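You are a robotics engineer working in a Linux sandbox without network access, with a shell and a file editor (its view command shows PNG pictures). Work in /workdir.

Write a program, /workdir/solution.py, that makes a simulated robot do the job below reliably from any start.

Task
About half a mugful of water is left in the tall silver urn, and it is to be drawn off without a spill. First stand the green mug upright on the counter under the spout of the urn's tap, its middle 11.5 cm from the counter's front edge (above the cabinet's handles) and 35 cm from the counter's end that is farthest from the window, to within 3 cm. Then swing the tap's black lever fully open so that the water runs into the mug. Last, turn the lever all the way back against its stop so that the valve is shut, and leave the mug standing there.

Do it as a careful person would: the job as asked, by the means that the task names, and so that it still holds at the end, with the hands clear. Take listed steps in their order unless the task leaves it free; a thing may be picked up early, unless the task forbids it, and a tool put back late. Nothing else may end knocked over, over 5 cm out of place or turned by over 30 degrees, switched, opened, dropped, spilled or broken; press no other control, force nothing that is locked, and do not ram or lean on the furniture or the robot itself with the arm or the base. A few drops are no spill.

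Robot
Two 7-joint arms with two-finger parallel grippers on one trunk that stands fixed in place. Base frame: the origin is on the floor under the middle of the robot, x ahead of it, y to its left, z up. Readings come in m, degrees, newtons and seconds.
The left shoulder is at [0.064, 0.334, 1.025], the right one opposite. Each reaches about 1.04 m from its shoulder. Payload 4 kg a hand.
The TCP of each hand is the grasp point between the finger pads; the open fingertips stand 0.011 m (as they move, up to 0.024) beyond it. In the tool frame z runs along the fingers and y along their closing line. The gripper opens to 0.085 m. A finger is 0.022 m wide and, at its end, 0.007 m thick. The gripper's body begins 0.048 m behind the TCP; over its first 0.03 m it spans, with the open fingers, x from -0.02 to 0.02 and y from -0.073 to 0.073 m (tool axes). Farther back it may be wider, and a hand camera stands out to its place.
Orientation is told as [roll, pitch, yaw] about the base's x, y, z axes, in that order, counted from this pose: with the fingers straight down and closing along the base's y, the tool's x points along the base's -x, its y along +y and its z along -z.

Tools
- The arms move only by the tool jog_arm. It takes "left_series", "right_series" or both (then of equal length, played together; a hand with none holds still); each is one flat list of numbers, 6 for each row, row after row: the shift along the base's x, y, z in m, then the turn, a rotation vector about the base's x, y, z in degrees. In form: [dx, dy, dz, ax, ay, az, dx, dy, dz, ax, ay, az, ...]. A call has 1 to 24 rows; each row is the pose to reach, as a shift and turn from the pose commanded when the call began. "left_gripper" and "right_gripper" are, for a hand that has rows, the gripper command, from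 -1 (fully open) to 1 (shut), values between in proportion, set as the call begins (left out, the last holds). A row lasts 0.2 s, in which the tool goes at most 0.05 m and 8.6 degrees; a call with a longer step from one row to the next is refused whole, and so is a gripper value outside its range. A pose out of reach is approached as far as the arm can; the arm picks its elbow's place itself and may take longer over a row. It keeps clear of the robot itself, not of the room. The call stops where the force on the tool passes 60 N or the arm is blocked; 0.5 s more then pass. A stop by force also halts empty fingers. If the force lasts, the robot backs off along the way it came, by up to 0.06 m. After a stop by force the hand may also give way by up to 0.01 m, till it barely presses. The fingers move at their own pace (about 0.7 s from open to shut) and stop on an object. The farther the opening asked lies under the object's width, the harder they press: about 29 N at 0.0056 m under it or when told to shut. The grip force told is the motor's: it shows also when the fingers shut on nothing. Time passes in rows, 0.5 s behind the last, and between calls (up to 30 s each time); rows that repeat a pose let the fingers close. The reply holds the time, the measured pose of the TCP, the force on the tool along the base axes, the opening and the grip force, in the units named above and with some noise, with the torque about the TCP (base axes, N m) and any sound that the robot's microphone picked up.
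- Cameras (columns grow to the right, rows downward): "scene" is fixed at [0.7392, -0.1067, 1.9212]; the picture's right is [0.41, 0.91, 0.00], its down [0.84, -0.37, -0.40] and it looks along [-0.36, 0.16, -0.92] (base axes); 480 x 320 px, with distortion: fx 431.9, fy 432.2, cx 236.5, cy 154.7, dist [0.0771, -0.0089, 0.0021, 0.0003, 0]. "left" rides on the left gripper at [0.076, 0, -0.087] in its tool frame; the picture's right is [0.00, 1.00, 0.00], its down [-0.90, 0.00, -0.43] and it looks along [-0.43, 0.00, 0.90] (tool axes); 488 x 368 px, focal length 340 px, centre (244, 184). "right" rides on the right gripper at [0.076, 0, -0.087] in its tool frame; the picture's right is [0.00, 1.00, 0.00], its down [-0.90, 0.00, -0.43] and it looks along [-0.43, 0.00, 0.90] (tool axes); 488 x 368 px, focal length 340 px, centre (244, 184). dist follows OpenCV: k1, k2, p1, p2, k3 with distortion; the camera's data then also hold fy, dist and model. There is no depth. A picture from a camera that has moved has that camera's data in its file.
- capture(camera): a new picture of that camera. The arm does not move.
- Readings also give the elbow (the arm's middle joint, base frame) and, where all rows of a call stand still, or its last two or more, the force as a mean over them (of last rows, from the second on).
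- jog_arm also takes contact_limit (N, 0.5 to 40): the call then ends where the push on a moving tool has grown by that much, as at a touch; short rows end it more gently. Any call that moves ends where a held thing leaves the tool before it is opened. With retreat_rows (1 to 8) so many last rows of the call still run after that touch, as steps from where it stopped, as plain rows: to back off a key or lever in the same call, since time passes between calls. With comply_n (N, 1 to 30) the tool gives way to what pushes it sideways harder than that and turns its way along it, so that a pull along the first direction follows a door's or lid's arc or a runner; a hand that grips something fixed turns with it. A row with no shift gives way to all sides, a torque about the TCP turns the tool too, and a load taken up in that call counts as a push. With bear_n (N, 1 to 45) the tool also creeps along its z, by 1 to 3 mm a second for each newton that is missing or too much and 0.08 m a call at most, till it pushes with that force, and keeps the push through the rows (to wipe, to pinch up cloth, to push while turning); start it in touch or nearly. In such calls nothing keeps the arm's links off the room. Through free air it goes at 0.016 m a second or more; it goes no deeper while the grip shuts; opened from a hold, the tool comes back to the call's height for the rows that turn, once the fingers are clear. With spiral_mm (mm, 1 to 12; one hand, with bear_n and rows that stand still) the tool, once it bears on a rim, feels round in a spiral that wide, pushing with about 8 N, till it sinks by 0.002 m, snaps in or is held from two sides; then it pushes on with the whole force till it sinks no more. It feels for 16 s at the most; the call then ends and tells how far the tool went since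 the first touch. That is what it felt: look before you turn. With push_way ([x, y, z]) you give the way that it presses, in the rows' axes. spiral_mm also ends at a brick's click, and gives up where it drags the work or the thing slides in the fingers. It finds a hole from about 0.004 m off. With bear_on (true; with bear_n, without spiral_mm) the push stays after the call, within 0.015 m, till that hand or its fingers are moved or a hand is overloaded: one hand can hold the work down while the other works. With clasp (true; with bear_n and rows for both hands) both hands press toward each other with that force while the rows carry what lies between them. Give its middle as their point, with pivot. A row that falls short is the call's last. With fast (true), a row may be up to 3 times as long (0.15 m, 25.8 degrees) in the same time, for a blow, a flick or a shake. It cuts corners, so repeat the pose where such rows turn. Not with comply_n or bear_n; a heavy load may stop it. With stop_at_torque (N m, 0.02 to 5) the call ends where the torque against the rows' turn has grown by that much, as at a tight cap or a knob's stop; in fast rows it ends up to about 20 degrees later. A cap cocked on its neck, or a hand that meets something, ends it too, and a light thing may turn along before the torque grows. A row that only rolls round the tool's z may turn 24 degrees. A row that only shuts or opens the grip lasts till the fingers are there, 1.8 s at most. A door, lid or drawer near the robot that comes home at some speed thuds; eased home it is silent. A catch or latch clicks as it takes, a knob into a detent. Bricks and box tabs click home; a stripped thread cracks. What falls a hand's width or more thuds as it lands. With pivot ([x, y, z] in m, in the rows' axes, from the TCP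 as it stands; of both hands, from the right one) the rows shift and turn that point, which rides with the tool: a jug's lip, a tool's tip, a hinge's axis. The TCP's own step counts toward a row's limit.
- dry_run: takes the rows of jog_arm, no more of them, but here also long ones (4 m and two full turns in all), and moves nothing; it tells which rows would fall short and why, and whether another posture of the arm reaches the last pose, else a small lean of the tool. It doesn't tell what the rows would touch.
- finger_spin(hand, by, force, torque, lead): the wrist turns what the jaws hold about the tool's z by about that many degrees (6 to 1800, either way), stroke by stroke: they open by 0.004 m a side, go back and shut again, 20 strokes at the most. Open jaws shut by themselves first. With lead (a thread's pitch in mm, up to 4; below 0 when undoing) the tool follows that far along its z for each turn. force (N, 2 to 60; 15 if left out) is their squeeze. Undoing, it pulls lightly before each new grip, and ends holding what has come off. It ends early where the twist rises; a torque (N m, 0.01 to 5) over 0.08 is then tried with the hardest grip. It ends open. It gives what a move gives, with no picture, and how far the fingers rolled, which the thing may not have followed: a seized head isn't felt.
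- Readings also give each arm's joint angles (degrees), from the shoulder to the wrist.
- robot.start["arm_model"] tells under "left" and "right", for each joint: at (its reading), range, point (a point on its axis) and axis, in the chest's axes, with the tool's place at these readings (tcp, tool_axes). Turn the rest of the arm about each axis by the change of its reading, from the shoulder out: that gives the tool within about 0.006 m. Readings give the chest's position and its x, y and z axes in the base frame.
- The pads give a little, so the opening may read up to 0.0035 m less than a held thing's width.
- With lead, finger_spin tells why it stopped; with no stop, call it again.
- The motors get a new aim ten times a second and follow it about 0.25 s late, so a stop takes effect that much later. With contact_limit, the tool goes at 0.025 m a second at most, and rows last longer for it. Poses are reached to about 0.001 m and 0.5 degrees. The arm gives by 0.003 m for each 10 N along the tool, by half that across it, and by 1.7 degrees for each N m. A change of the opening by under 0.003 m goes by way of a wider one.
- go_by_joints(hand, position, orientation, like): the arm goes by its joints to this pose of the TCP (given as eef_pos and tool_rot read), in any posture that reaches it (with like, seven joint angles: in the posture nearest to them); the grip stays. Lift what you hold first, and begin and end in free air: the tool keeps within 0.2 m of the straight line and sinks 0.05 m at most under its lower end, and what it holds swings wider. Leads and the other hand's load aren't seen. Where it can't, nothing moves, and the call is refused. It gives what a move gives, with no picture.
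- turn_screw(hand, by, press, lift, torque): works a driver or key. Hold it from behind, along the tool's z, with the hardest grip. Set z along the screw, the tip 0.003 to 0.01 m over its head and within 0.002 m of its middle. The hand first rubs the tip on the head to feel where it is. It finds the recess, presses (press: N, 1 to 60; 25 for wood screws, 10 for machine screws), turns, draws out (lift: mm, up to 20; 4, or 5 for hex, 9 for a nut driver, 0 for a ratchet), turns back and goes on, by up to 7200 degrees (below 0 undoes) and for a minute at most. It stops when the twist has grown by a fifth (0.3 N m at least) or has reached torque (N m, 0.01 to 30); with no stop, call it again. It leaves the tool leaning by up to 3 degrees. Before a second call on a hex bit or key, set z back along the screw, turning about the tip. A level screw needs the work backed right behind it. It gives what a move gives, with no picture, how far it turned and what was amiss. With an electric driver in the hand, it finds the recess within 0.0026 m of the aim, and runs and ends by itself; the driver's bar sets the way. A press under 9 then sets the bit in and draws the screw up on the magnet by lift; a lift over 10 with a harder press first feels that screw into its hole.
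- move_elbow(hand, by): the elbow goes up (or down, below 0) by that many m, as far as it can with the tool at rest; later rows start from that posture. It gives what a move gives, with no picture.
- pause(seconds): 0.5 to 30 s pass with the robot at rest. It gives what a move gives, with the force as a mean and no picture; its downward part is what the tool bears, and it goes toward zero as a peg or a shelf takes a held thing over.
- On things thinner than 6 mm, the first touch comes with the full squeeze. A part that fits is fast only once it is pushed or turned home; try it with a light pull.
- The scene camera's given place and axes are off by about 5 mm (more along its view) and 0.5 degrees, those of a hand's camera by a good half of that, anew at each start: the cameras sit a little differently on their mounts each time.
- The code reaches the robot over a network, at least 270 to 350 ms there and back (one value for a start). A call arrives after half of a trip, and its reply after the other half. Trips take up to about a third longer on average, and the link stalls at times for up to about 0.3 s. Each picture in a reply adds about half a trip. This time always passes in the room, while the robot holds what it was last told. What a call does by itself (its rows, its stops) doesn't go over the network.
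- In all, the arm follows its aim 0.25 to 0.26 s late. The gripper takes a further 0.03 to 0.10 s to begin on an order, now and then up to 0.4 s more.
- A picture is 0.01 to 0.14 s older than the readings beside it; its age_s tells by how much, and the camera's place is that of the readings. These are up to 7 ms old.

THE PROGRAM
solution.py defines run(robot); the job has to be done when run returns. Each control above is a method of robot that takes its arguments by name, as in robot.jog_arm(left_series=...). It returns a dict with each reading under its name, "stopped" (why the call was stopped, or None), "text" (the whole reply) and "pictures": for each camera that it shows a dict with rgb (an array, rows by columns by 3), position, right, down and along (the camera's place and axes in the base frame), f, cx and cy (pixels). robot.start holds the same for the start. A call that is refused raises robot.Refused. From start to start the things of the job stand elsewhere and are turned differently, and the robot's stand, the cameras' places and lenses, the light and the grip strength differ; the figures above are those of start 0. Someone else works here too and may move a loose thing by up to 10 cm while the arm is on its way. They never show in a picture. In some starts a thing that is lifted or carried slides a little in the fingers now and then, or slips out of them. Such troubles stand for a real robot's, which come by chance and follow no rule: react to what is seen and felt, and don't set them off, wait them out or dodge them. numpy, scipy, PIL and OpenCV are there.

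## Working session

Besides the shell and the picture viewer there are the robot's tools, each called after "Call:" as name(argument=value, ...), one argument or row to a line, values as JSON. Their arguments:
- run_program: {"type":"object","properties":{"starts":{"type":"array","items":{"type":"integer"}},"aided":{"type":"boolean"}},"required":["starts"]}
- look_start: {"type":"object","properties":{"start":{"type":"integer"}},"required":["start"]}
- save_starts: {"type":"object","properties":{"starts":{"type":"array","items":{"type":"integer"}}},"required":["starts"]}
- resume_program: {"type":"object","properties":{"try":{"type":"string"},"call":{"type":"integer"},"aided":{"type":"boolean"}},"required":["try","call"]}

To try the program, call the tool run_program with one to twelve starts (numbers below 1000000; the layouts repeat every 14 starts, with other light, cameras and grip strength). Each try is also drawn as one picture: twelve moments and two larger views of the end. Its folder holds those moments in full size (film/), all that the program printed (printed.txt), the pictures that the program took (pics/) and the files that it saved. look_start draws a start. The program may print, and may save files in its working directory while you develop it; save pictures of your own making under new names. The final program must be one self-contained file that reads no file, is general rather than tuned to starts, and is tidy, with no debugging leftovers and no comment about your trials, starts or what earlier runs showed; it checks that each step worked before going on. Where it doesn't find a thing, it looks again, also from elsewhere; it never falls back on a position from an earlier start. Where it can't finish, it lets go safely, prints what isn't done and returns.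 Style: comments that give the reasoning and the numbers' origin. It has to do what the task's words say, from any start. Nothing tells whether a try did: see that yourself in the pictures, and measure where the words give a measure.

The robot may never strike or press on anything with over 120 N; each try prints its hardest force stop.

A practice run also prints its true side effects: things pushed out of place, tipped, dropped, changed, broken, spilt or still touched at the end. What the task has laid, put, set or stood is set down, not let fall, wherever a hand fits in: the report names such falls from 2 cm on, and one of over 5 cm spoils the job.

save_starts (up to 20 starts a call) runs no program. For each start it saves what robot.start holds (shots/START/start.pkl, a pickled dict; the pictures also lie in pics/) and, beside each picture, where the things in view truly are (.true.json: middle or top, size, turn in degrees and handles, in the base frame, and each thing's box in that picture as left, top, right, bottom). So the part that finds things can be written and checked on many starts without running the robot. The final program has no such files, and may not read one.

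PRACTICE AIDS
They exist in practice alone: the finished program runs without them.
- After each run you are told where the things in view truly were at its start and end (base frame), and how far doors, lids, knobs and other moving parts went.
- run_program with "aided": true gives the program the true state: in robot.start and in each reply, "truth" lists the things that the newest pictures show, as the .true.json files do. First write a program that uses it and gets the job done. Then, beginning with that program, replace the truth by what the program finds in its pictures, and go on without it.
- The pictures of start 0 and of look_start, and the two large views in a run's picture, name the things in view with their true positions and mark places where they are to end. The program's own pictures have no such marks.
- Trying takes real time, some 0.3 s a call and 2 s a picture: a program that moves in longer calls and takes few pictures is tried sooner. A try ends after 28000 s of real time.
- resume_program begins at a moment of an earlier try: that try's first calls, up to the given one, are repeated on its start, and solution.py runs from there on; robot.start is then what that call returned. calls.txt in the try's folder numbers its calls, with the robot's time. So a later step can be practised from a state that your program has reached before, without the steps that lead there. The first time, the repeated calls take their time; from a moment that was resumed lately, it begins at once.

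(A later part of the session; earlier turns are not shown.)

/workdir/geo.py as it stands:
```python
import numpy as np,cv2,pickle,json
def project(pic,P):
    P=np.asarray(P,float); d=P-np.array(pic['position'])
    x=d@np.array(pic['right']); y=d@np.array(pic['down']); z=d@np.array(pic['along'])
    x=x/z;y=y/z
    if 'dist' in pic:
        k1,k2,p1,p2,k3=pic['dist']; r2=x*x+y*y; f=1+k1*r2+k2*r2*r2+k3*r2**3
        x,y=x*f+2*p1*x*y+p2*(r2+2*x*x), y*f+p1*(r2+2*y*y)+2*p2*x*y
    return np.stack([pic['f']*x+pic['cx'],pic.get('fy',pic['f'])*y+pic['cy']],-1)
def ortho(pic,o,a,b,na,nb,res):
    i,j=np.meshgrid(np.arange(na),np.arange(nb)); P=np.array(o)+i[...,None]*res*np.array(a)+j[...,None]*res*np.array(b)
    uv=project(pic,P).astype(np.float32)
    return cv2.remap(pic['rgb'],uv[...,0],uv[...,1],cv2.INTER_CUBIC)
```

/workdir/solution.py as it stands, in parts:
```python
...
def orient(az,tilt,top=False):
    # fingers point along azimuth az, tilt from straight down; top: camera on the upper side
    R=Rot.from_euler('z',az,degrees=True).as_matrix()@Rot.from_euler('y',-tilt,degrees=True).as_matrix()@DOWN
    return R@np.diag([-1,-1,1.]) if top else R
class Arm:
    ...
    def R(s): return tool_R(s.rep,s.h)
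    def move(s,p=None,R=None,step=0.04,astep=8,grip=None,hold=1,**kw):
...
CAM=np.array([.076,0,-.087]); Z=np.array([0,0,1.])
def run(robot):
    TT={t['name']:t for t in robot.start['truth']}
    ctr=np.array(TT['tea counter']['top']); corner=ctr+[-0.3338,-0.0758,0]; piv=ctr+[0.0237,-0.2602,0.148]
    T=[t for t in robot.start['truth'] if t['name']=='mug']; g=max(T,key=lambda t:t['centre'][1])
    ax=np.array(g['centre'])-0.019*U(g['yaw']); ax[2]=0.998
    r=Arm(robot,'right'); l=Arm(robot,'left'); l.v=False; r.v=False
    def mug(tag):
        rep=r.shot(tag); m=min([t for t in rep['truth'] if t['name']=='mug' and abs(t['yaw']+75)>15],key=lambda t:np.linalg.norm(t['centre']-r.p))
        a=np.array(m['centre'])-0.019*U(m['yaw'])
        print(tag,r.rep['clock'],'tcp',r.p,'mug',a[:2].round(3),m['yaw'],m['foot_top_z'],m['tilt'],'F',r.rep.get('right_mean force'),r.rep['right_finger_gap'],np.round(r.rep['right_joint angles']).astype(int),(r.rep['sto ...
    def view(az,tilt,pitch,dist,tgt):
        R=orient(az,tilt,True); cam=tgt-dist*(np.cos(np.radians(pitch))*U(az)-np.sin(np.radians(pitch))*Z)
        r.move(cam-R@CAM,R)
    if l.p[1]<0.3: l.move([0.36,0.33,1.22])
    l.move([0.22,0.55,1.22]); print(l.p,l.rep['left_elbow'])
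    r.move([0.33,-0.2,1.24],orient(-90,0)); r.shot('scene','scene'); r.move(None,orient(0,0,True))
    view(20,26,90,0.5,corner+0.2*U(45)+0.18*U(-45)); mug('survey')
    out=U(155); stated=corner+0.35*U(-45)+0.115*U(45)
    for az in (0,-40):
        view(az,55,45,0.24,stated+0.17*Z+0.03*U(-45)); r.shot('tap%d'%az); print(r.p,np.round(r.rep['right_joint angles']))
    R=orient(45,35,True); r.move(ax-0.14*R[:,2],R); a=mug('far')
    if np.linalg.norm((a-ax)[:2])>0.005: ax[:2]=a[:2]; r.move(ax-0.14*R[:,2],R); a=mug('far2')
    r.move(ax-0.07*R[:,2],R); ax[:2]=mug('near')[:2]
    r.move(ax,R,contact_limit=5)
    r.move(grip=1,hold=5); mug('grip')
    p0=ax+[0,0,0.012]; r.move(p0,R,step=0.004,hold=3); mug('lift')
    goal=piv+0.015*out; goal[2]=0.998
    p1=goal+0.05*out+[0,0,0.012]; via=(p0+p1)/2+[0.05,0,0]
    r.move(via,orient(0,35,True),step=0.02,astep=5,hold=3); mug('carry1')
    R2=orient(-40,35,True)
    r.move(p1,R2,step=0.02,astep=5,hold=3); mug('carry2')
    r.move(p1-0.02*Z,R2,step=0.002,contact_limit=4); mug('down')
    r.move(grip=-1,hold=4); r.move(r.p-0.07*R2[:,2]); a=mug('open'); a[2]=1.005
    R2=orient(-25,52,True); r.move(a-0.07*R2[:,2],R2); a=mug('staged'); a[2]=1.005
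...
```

View /workdir/v/a.png

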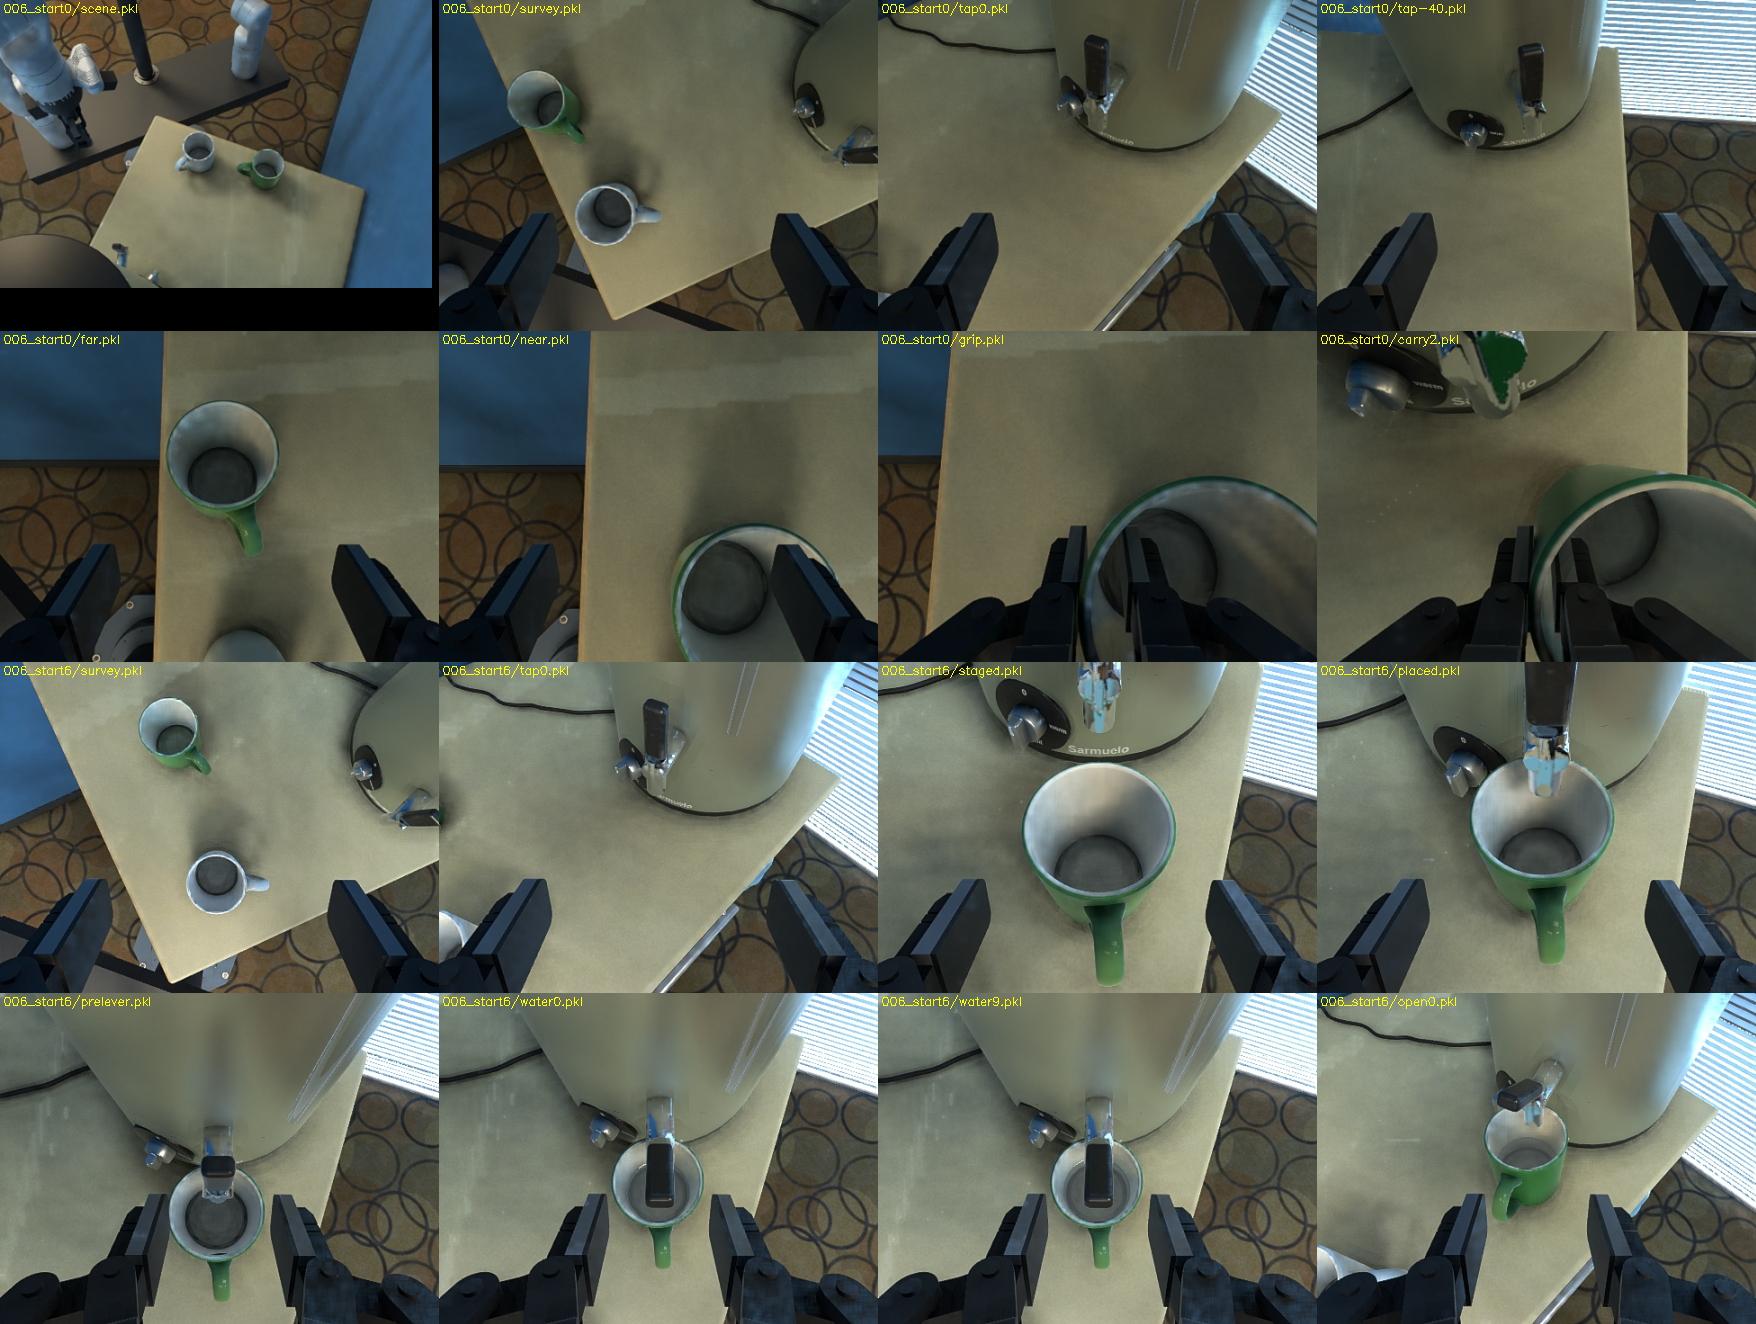

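```bash
cd /workdir; cat > t.py <<'E'
from geo import *
rows=[]
for s in (0,6):
    ims=[];prev=None
    for n in ['prelever']+[f'water{i}' for i in range(10)]:
        rep=pickle.load(open(f'runs/006_start{s}/{n}.pkl','rb'));pic=rep['pictures']['right']
        m=[t for t in rep['truth'] if t['name']=='mug'][0]; y=np.radians(m['yaw']); ax=np.array(m['centre'])-0.019*np.array([np.cos(y),np.sin(y),0]); ax[2]=1.02
        im=ortho(pic,ax+[.045,.045,0],[0,-1,0],[-1,0,0],300,300,0.0003)
        if prev is not None: print(n,np.abs(cv2.GaussianBlur(im.astype(float)-prev,(0,0),3)).mean().round(2),end='; ')
        prev=im
        if n in('prelever','water0','water1','water2','water4','water9'): ims.append(im)
    rows.append(np.hstack(ims)); print()
cv2.imwrite('v/a.png',np.vstack(rows)[:,:,::-1])
E
python3 t.py
```

```text
water0 17.56; water1 2.31; water2 7.02; water3 3.56; water4 2.74; water5 1.22; water6 3.13; water7 1.06; water8 3.86; water9 0.81; 
water0 23.45; water1 12.26; water2 6.55; water3 3.62; water4 2.33; water5 2.35; water6 7.51; water7 11.52; water8 12.82; water9 9.5; 
```

View /workdir/v/a.png

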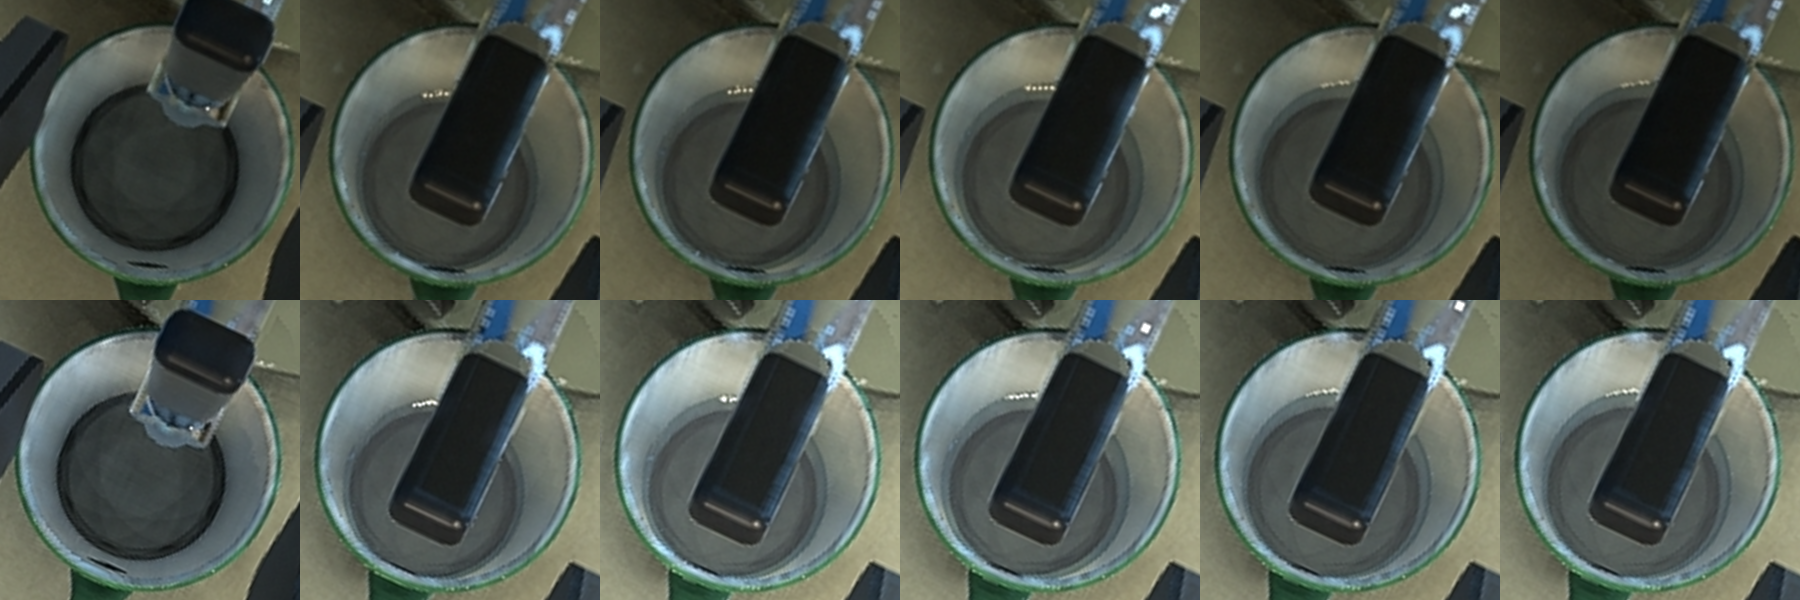

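```bash
cd /workdir; python3 - <<'E'
s=open('solution.py').read()
i=s.index("    R=orient(45,35,True)")
s=s[:i].replace("for az in (0,-40)","for az in (-5,-45)")+'''    R=orient(45,35,True); r.move(ax-0.14*R[:,2],R); a=mug('far')
    ax[:2]=a[:2]; r.move(ax-0.065*R[:,2],R); a=mug('near')
    ax[:2]=a[:2]; r.move(ax-0.065*R[:,2],R); a=mug('near2')
    if np.linalg.norm((a-ax)[:2])>0.003: return
    r.move(ax,R,contact_limit=5); mug('around')
'''
s=s.replace("def run(robot):","def run(robot):\n    pickle.dump(dict(robot.start),open('start.pkl','wb'))")
s=s.replace("        print(tag,r.rep['clock'],'tcp',r.p,'mug',a[:2].round(3),m['yaw'],m['foot_top_z'],m['tilt'],'F',r.rep.get('right_mean force'),r.rep['right_finger_gap'],np.round(r.rep['right_joint angles']).astype(int),(r.rep['stopped'] or '')[:30]); return a","        print(tag,a[:2].round(3),end=' '); return a").replace("; print(r.p,np.round(r.rep['right_joint angles']))","")
open('solution.py','w').write(s)
E
```

```text
(no output)
```

Call:
run_program(
  starts=[2,5,7,9,11,12,18,27],
  aided=true,
)

```text
start 2: the program ran to its end; ended at 35 s after 19 calls; force stops 0; side effects: none; picture: runs/007_start2/film.png
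truly, at the start (base frame, m): mug middle [0.478, 0.134, 0.972], turned -115.0 degrees; tea counter top [0.566, 0.071, 0.925], turned -135.0 degrees; urn tap lever middle [0.589, -0.19, 1.098], turned to 0.0 degrees (shut 0.0, open 60.0); mug middle [0.338, -0.043, 0.972], turned -75.0 degrees
truly, at the end (base frame, m): mug middle [0.478, 0.134, 0.972], turned -115.0 degrees; tea counter top [0.566, 0.071, 0.925], turned -135.0 degrees; urn tap lever middle [0.589, -0.19, 1.098], turned to 0.0 degrees (shut 0.0, open 60.0); mug middle [0.338, -0.043, 0.972], turned -75.0 degrees; wooden cabinet drawer middle [0.636, -0.064, 0.794], slid to 0.0 (shut 0.0, open 0.475); urn heat dial middle [0.655, -0.155, 0.976], turned to 180.0 degrees (shut 180.0, open 0.0); urn cord middle [0.847, 0.053, 0.945]; urn plug middle [0.904, 0.183, 1.07], turned -45.0 degrees
truly, parts that move: urn tap lever turns from 0 (shut) to 60 (open) degrees: 0 at the start, 0 to 0 on the way, 0 at the end; urn heat dial turns from 180 (shut) to 0 (open) degrees: 180 at the start, 180 to 180 on the way, 180 at the end; wooden cabinet drawer slides from 0 (shut) to 475 (open) mm: 0 at the start, 0 to 0 on the way, 0 at the end
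[0.2433 0.51   1.2184] [-0.0337, 0.5376, 1.3774]
survey [0.486 0.151] far [0.486 0.151] near [0.486 0.151] near2 [0.486 0.151] around [0.486 0.151]

start 5: the program ran to its end; ended at 35 s after 19 calls; force stops 0; side effects: none; picture: runs/007_start5/film.png
truly, at the start (base frame, m): mug middle [0.475, 0.194, 0.972], turned -115.0 degrees; tea counter top [0.53, 0.106, 0.925], turned -135.0 degrees; urn tap lever middle [0.554, -0.154, 1.098], turned to 0.0 degrees (shut 0.0, open 60.0); mug middle [0.385, 0.025, 0.972], turned -75.0 degrees; urn heat dial middle [0.62, -0.119, 0.976], turned to 180.0 degrees (shut 180.0, open 0.0); urn middle [0.681, -0.214, 1.2], turned -115.0 degrees; urn lid middle [0.704, -0.225, 1.492], turned -115.0 degrees
truly, at the end (base frame, m): mug middle [0.475, 0.194, 0.972], turned -115.0 degrees; tea counter top [0.53, 0.106, 0.925], turned -135.0 degrees; urn tap lever middle [0.554, -0.154, 1.098], turned to 0.0 degrees (shut 0.0, open 60.0); mug middle [0.385, 0.025, 0.972], turned -75.0 degrees; urn cord middle [0.811, 0.088, 0.945]; urn heat dial middle [0.62, -0.119, 0.976], turned to 180.0 degrees (shut 180.0, open 0.0); urn plug middle [0.868, 0.218, 1.07], turned -45.0 degrees
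truly, parts that move: urn tap lever turns from 0 (shut) to 60 (open) degrees: 0 at the start, 0 to 0 on the way, 0 at the end; urn heat dial turns from 180 (shut) to 0 (open) degrees: 180 at the start, 180 to 180 on the way, 180 at the end; wooden cabinet drawer slides from 0 (shut) to 475 (open) mm: 0 at the start, 0 to 0 on the way, 0 at the end
[0.2454 0.51   1.219 ] [-0.0308, 0.5356, 1.3778]
survey [0.483 0.211] far [0.483 0.211] near [0.483 0.211] near2 [0.483 0.211] around [0.483 0.211]

start 7: the program ran to its end; ended at 36 s after 19 calls; force stops 0; side effects: none; picture: runs/007_start7/film.png
truly, at the start (base frame, m): mug middle [0.576, 0.137, 0.972], turned -115.0 degrees; tea counter top [0.566, 0.071, 0.925], turned -135.0 degrees; urn tap lever middle [0.589, -0.19, 1.098], turned to 0.0 degrees (shut 0.0, open 60.0); mug middle [0.447, -0.037, 0.972], turned -75.0 degrees; urn heat dial middle [0.655, -0.155, 0.976], turned to 180.0 degrees (shut 180.0, open 0.0)
truly, at the end (base frame, m): mug middle [0.576, 0.137, 0.972], turned -115.0 degrees; tea counter top [0.566, 0.071, 0.925], turned -135.0 degrees; urn tap lever middle [0.589, -0.19, 1.098], turned to 0.0 degrees (shut 0.0, open 60.0); mug middle [0.447, -0.037, 0.972], turned -75.0 degrees; urn cord middle [0.847, 0.053, 0.945]; urn heat dial middle [0.655, -0.155, 0.976], turned to 180.0 degrees (shut 180.0, open 0.0); urn plug middle [0.904, 0.183, 1.07], turned -45.0 degrees; urn middle [0.716, -0.249, 1.2], turned -115.0 degrees
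truly, parts that move: urn tap lever turns from 0 (shut) to 60 (open) degrees: 0 at the start, 0 to 0 on the way, 0 at the end; urn heat dial turns from 180 (shut) to 0 (open) degrees: 180 at the start, 180 to 180 on the way, 180 at the end; wooden cabinet drawer slides from 0 (shut) to 475 (open) mm: 0 at the start, 0 to 0 on the way, 0 at the end
[0.2452 0.5079 1.2203] [-0.0312, 0.5359, 1.3791]
survey [0.584 0.154] far [0.584 0.154] near [0.584 0.154] near2 [0.584 0.154] around [0.584 0.154]

start 9: the program ran to its end; ended at 37 s after 19 calls; force stops 0; side effects: none; picture: runs/007_start9/film.png
truly, at the start (base frame, m): mug middle [0.571, 0.159, 0.972], turned -115.0 degrees; tea counter top [0.566, 0.071, 0.925], turned -135.0 degrees; urn tap lever middle [0.589, -0.19, 1.098], turned to 0.0 degrees (shut 0.0, open 60.0); mug middle [0.457, -0.047, 0.972], turned -75.0 degrees; urn heat dial middle [0.655, -0.155, 0.976], turned to 180.0 degrees (shut 180.0, open 0.0)
truly, at the end (base frame, m): mug middle [0.571, 0.159, 0.972], turned -115.0 degrees; tea counter top [0.566, 0.071, 0.925], turned -135.0 degrees; urn tap lever middle [0.589, -0.19, 1.098], turned to 0.0 degrees (shut 0.0, open 60.0); mug middle [0.457, -0.047, 0.972], turned -75.0 degrees; urn cord middle [0.847, 0.053, 0.945]; urn heat dial middle [0.655, -0.155, 0.976], turned to 180.0 degrees (shut 180.0, open 0.0)
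truly, parts that move: urn tap lever turns from 0 (shut) to 60 (open) degrees: 0 at the start, 0 to 0 on the way, 0 at the end; urn heat dial turns from 180 (shut) to 0 (open) degrees: 180 at the start, 180 to 180 on the way, 180 at the end; wooden cabinet drawer slides from 0 (shut) to 475 (open) mm: 0 at the start, 0 to 0 on the way, 0 at the end
[0.2418 0.5112 1.2172] [-0.0333, 0.5403, 1.3782]
survey [0.579 0.176] far [0.579 0.176] near [0.579 0.176] near2 [0.579 0.176] around [0.579 0.176]

start 11: the program ran to its end; ended at 36 s after 19 calls; force stops 0; side effects: none; picture: runs/007_start11/film.png
truly, at the start (base frame, m): mug middle [0.476, 0.09, 0.972], turned -115.0 degrees; tea counter top [0.566, 0.071, 0.925], turned -135.0 degrees; urn tap lever middle [0.589, -0.19, 1.098], turned to 0.0 degrees (shut 0.0, open 60.0); mug middle [0.348, -0.033, 0.972], turned -75.0 degrees; urn heat dial middle [0.655, -0.155, 0.976], turned to 180.0 degrees (shut 180.0, open 0.0)
truly, at the end (base frame, m): mug middle [0.422, 0.1, 0.972], turned -116.0 degrees; tea counter top [0.566, 0.071, 0.925], turned -135.0 degrees; urn tap lever middle [0.589, -0.19, 1.098], turned to 0.0 degrees (shut 0.0, open 60.0); mug middle [0.348, -0.033, 0.972], turned -75.0 degrees; urn heat dial middle [0.655, -0.155, 0.976], turned to 180.0 degrees (shut 180.0, open 0.0); urn cord middle [0.847, 0.053, 0.945]
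truly, parts that move: urn tap lever turns from 0 (shut) to 60 (open) degrees: 0 at the start, 0 to 0 on the way, 0 at the end; urn heat dial turns from 180 (shut) to 0 (open) degrees: 180 at the start, 180 to 180 on the way, 180 at the end; wooden cabinet drawer slides from 0 (shut) to 475 (open) mm: 0 at the start, 0 to 0 on the way, 0 at the end
[0.2454 0.5099 1.2191] [-0.0301, 0.538, 1.3795]
survey [0.484 0.107] far [0.484 0.107] near [0.43  0.117] near2 [0.43  0.117] around [0.43  0.117]

start 12: the program ran to its end; ended at 37 s after 19 calls; force stops 0; side effects: none; picture: runs/007_start12/film.png
truly, at the start (base frame, m): mug middle [0.59, 0.231, 0.972], turned -115.0 degrees; tea counter top [0.601, 0.106, 0.925], turned -135.0 degrees; urn tap lever middle [0.624, -0.154, 1.098], turned to 0.0 degrees (shut 0.0, open 60.0); mug middle [0.393, 0.012, 0.972], turned -75.0 degrees; urn heat dial middle [0.691, -0.119, 0.976], turned to 180.0 degrees (shut 180.0, open 0.0)
truly, at the end (base frame, m): mug middle [0.59, 0.231, 0.972], turned -115.0 degrees; tea counter top [0.601, 0.106, 0.925], turned -135.0 degrees; urn tap lever middle [0.624, -0.154, 1.098], turned to 0.0 degrees (shut 0.0, open 60.0); mug middle [0.393, 0.012, 0.972], turned -75.0 degrees; urn heat dial middle [0.691, -0.119, 0.976], turned to 180.0 degrees (shut 180.0, open 0.0)
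truly, parts that move: urn tap lever turns from 0 (shut) to 60 (open) degrees: 0 at the start, 0 to 0 on the way, 0 at the end; urn heat dial turns from 180 (shut) to 0 (open) degrees: 180 at the start, 180 to 180 on the way, 180 at the end; wooden cabinet drawer slides from 0 (shut) to 475 (open) mm: 0 at the start, 0 to 0 on the way, 0 at the end
[0.2464 0.509  1.2194] [-0.028, 0.5352, 1.3817]
survey [0.598 0.248] far [0.598 0.248] near [0.598 0.248] near2 [0.598 0.248] around [0.598 0.248]

start 18: the program ran to its end; ended at 36 s after 19 calls; force stops 0; side effects: none; picture: runs/007_start18/film.png
truly, at the start (base frame, m): mug middle [0.536, 0.118, 0.972], turned -115.0 degrees; tea counter top [0.601, 0.035, 0.925], turned -135.0 degrees; urn tap lever middle [0.624, -0.225, 1.098], turned to 0.0 degrees (shut 0.0, open 60.0); mug middle [0.458, -0.048, 0.972], turned -75.0 degrees
truly, at the end (base frame, m): mug middle [0.536, 0.118, 0.972], turned -115.0 degrees; tea counter top [0.601, 0.035, 0.925], turned -135.0 degrees; urn tap lever middle [0.624, -0.225, 1.098], turned to 0.0 degrees (shut 0.0, open 60.0); mug middle [0.458, -0.048, 0.972], turned -75.0 degrees; urn heat dial middle [0.691, -0.19, 0.976], turned to 180.0 degrees (shut 180.0, open 0.0); urn cord middle [0.882, 0.018, 0.945]; urn plug middle [0.939, 0.147, 1.07], turned -45.0 degrees
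truly, parts that move: urn tap lever turns from 0 (shut) to 60 (open) degrees: 0 at the start, 0 to 0 on the way, 0 at the end; urn heat dial turns from 180 (shut) to 0 (open) degrees: 180 at the start, 180 to 180 on the way, 180 at the end; wooden cabinet drawer slides from 0 (shut) to 475 (open) mm: 0 at the start, 0 to 0 on the way, 0 at the end
[0.2462 0.5083 1.2202] [-0.0311, 0.5361, 1.3816]
survey [0.544 0.135] far [0.544 0.135] near [0.544 0.135] near2 [0.544 0.135] around [0.544 0.135]

start 27: the program ran to its end; ended at 37 s after 19 calls; force stops 0; side effects: none; picture: runs/007_start27/film.png
truly, at the start (base frame, m): mug middle [0.538, 0.151, 0.972], turned -115.0 degrees; tea counter top [0.566, 0.071, 0.925], turned -135.0 degrees; urn tap lever middle [0.589, -0.19, 1.098], turned to 0.0 degrees (shut 0.0, open 60.0); mug middle [0.432, -0.021, 0.972], turned -75.0 degrees; urn heat dial middle [0.655, -0.155, 0.976], turned to 180.0 degrees (shut 180.0, open 0.0)
truly, at the end (base frame, m): mug middle [0.538, 0.151, 0.972], turned -115.0 degrees; tea counter top [0.566, 0.071, 0.925], turned -135.0 degrees; urn tap lever middle [0.589, -0.19, 1.098], turned to 0.0 degrees (shut 0.0, open 60.0); mug middle [0.432, -0.021, 0.972], turned -75.0 degrees; urn cord middle [0.847, 0.053, 0.945]; urn heat dial middle [0.655, -0.155, 0.976], turned to 180.0 degrees (shut 180.0, open 0.0); urn plug middle [0.904, 0.183, 1.07], turned -45.0 degrees
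truly, parts that move: urn tap lever turns from 0 (shut) to 60 (open) degrees: 0 at the start, 0 to 0 on the way, 0 at the end; urn heat dial turns from 180 (shut) to 0 (open) degrees: 180 at the start, 180 to 180 on the way, 180 at the end; wooden cabinet drawer slides from 0 (shut) to 475 (open) mm: 0 at the start, 0 to 0 on the way, 0 at the end
[0.2455 0.5099 1.2182] [-0.0289, 0.5375, 1.3802]
survey [0.546 0.168] far [0.546 0.168] near [0.546 0.168] near2 [0.546 0.168] around [0.546 0.168]
```

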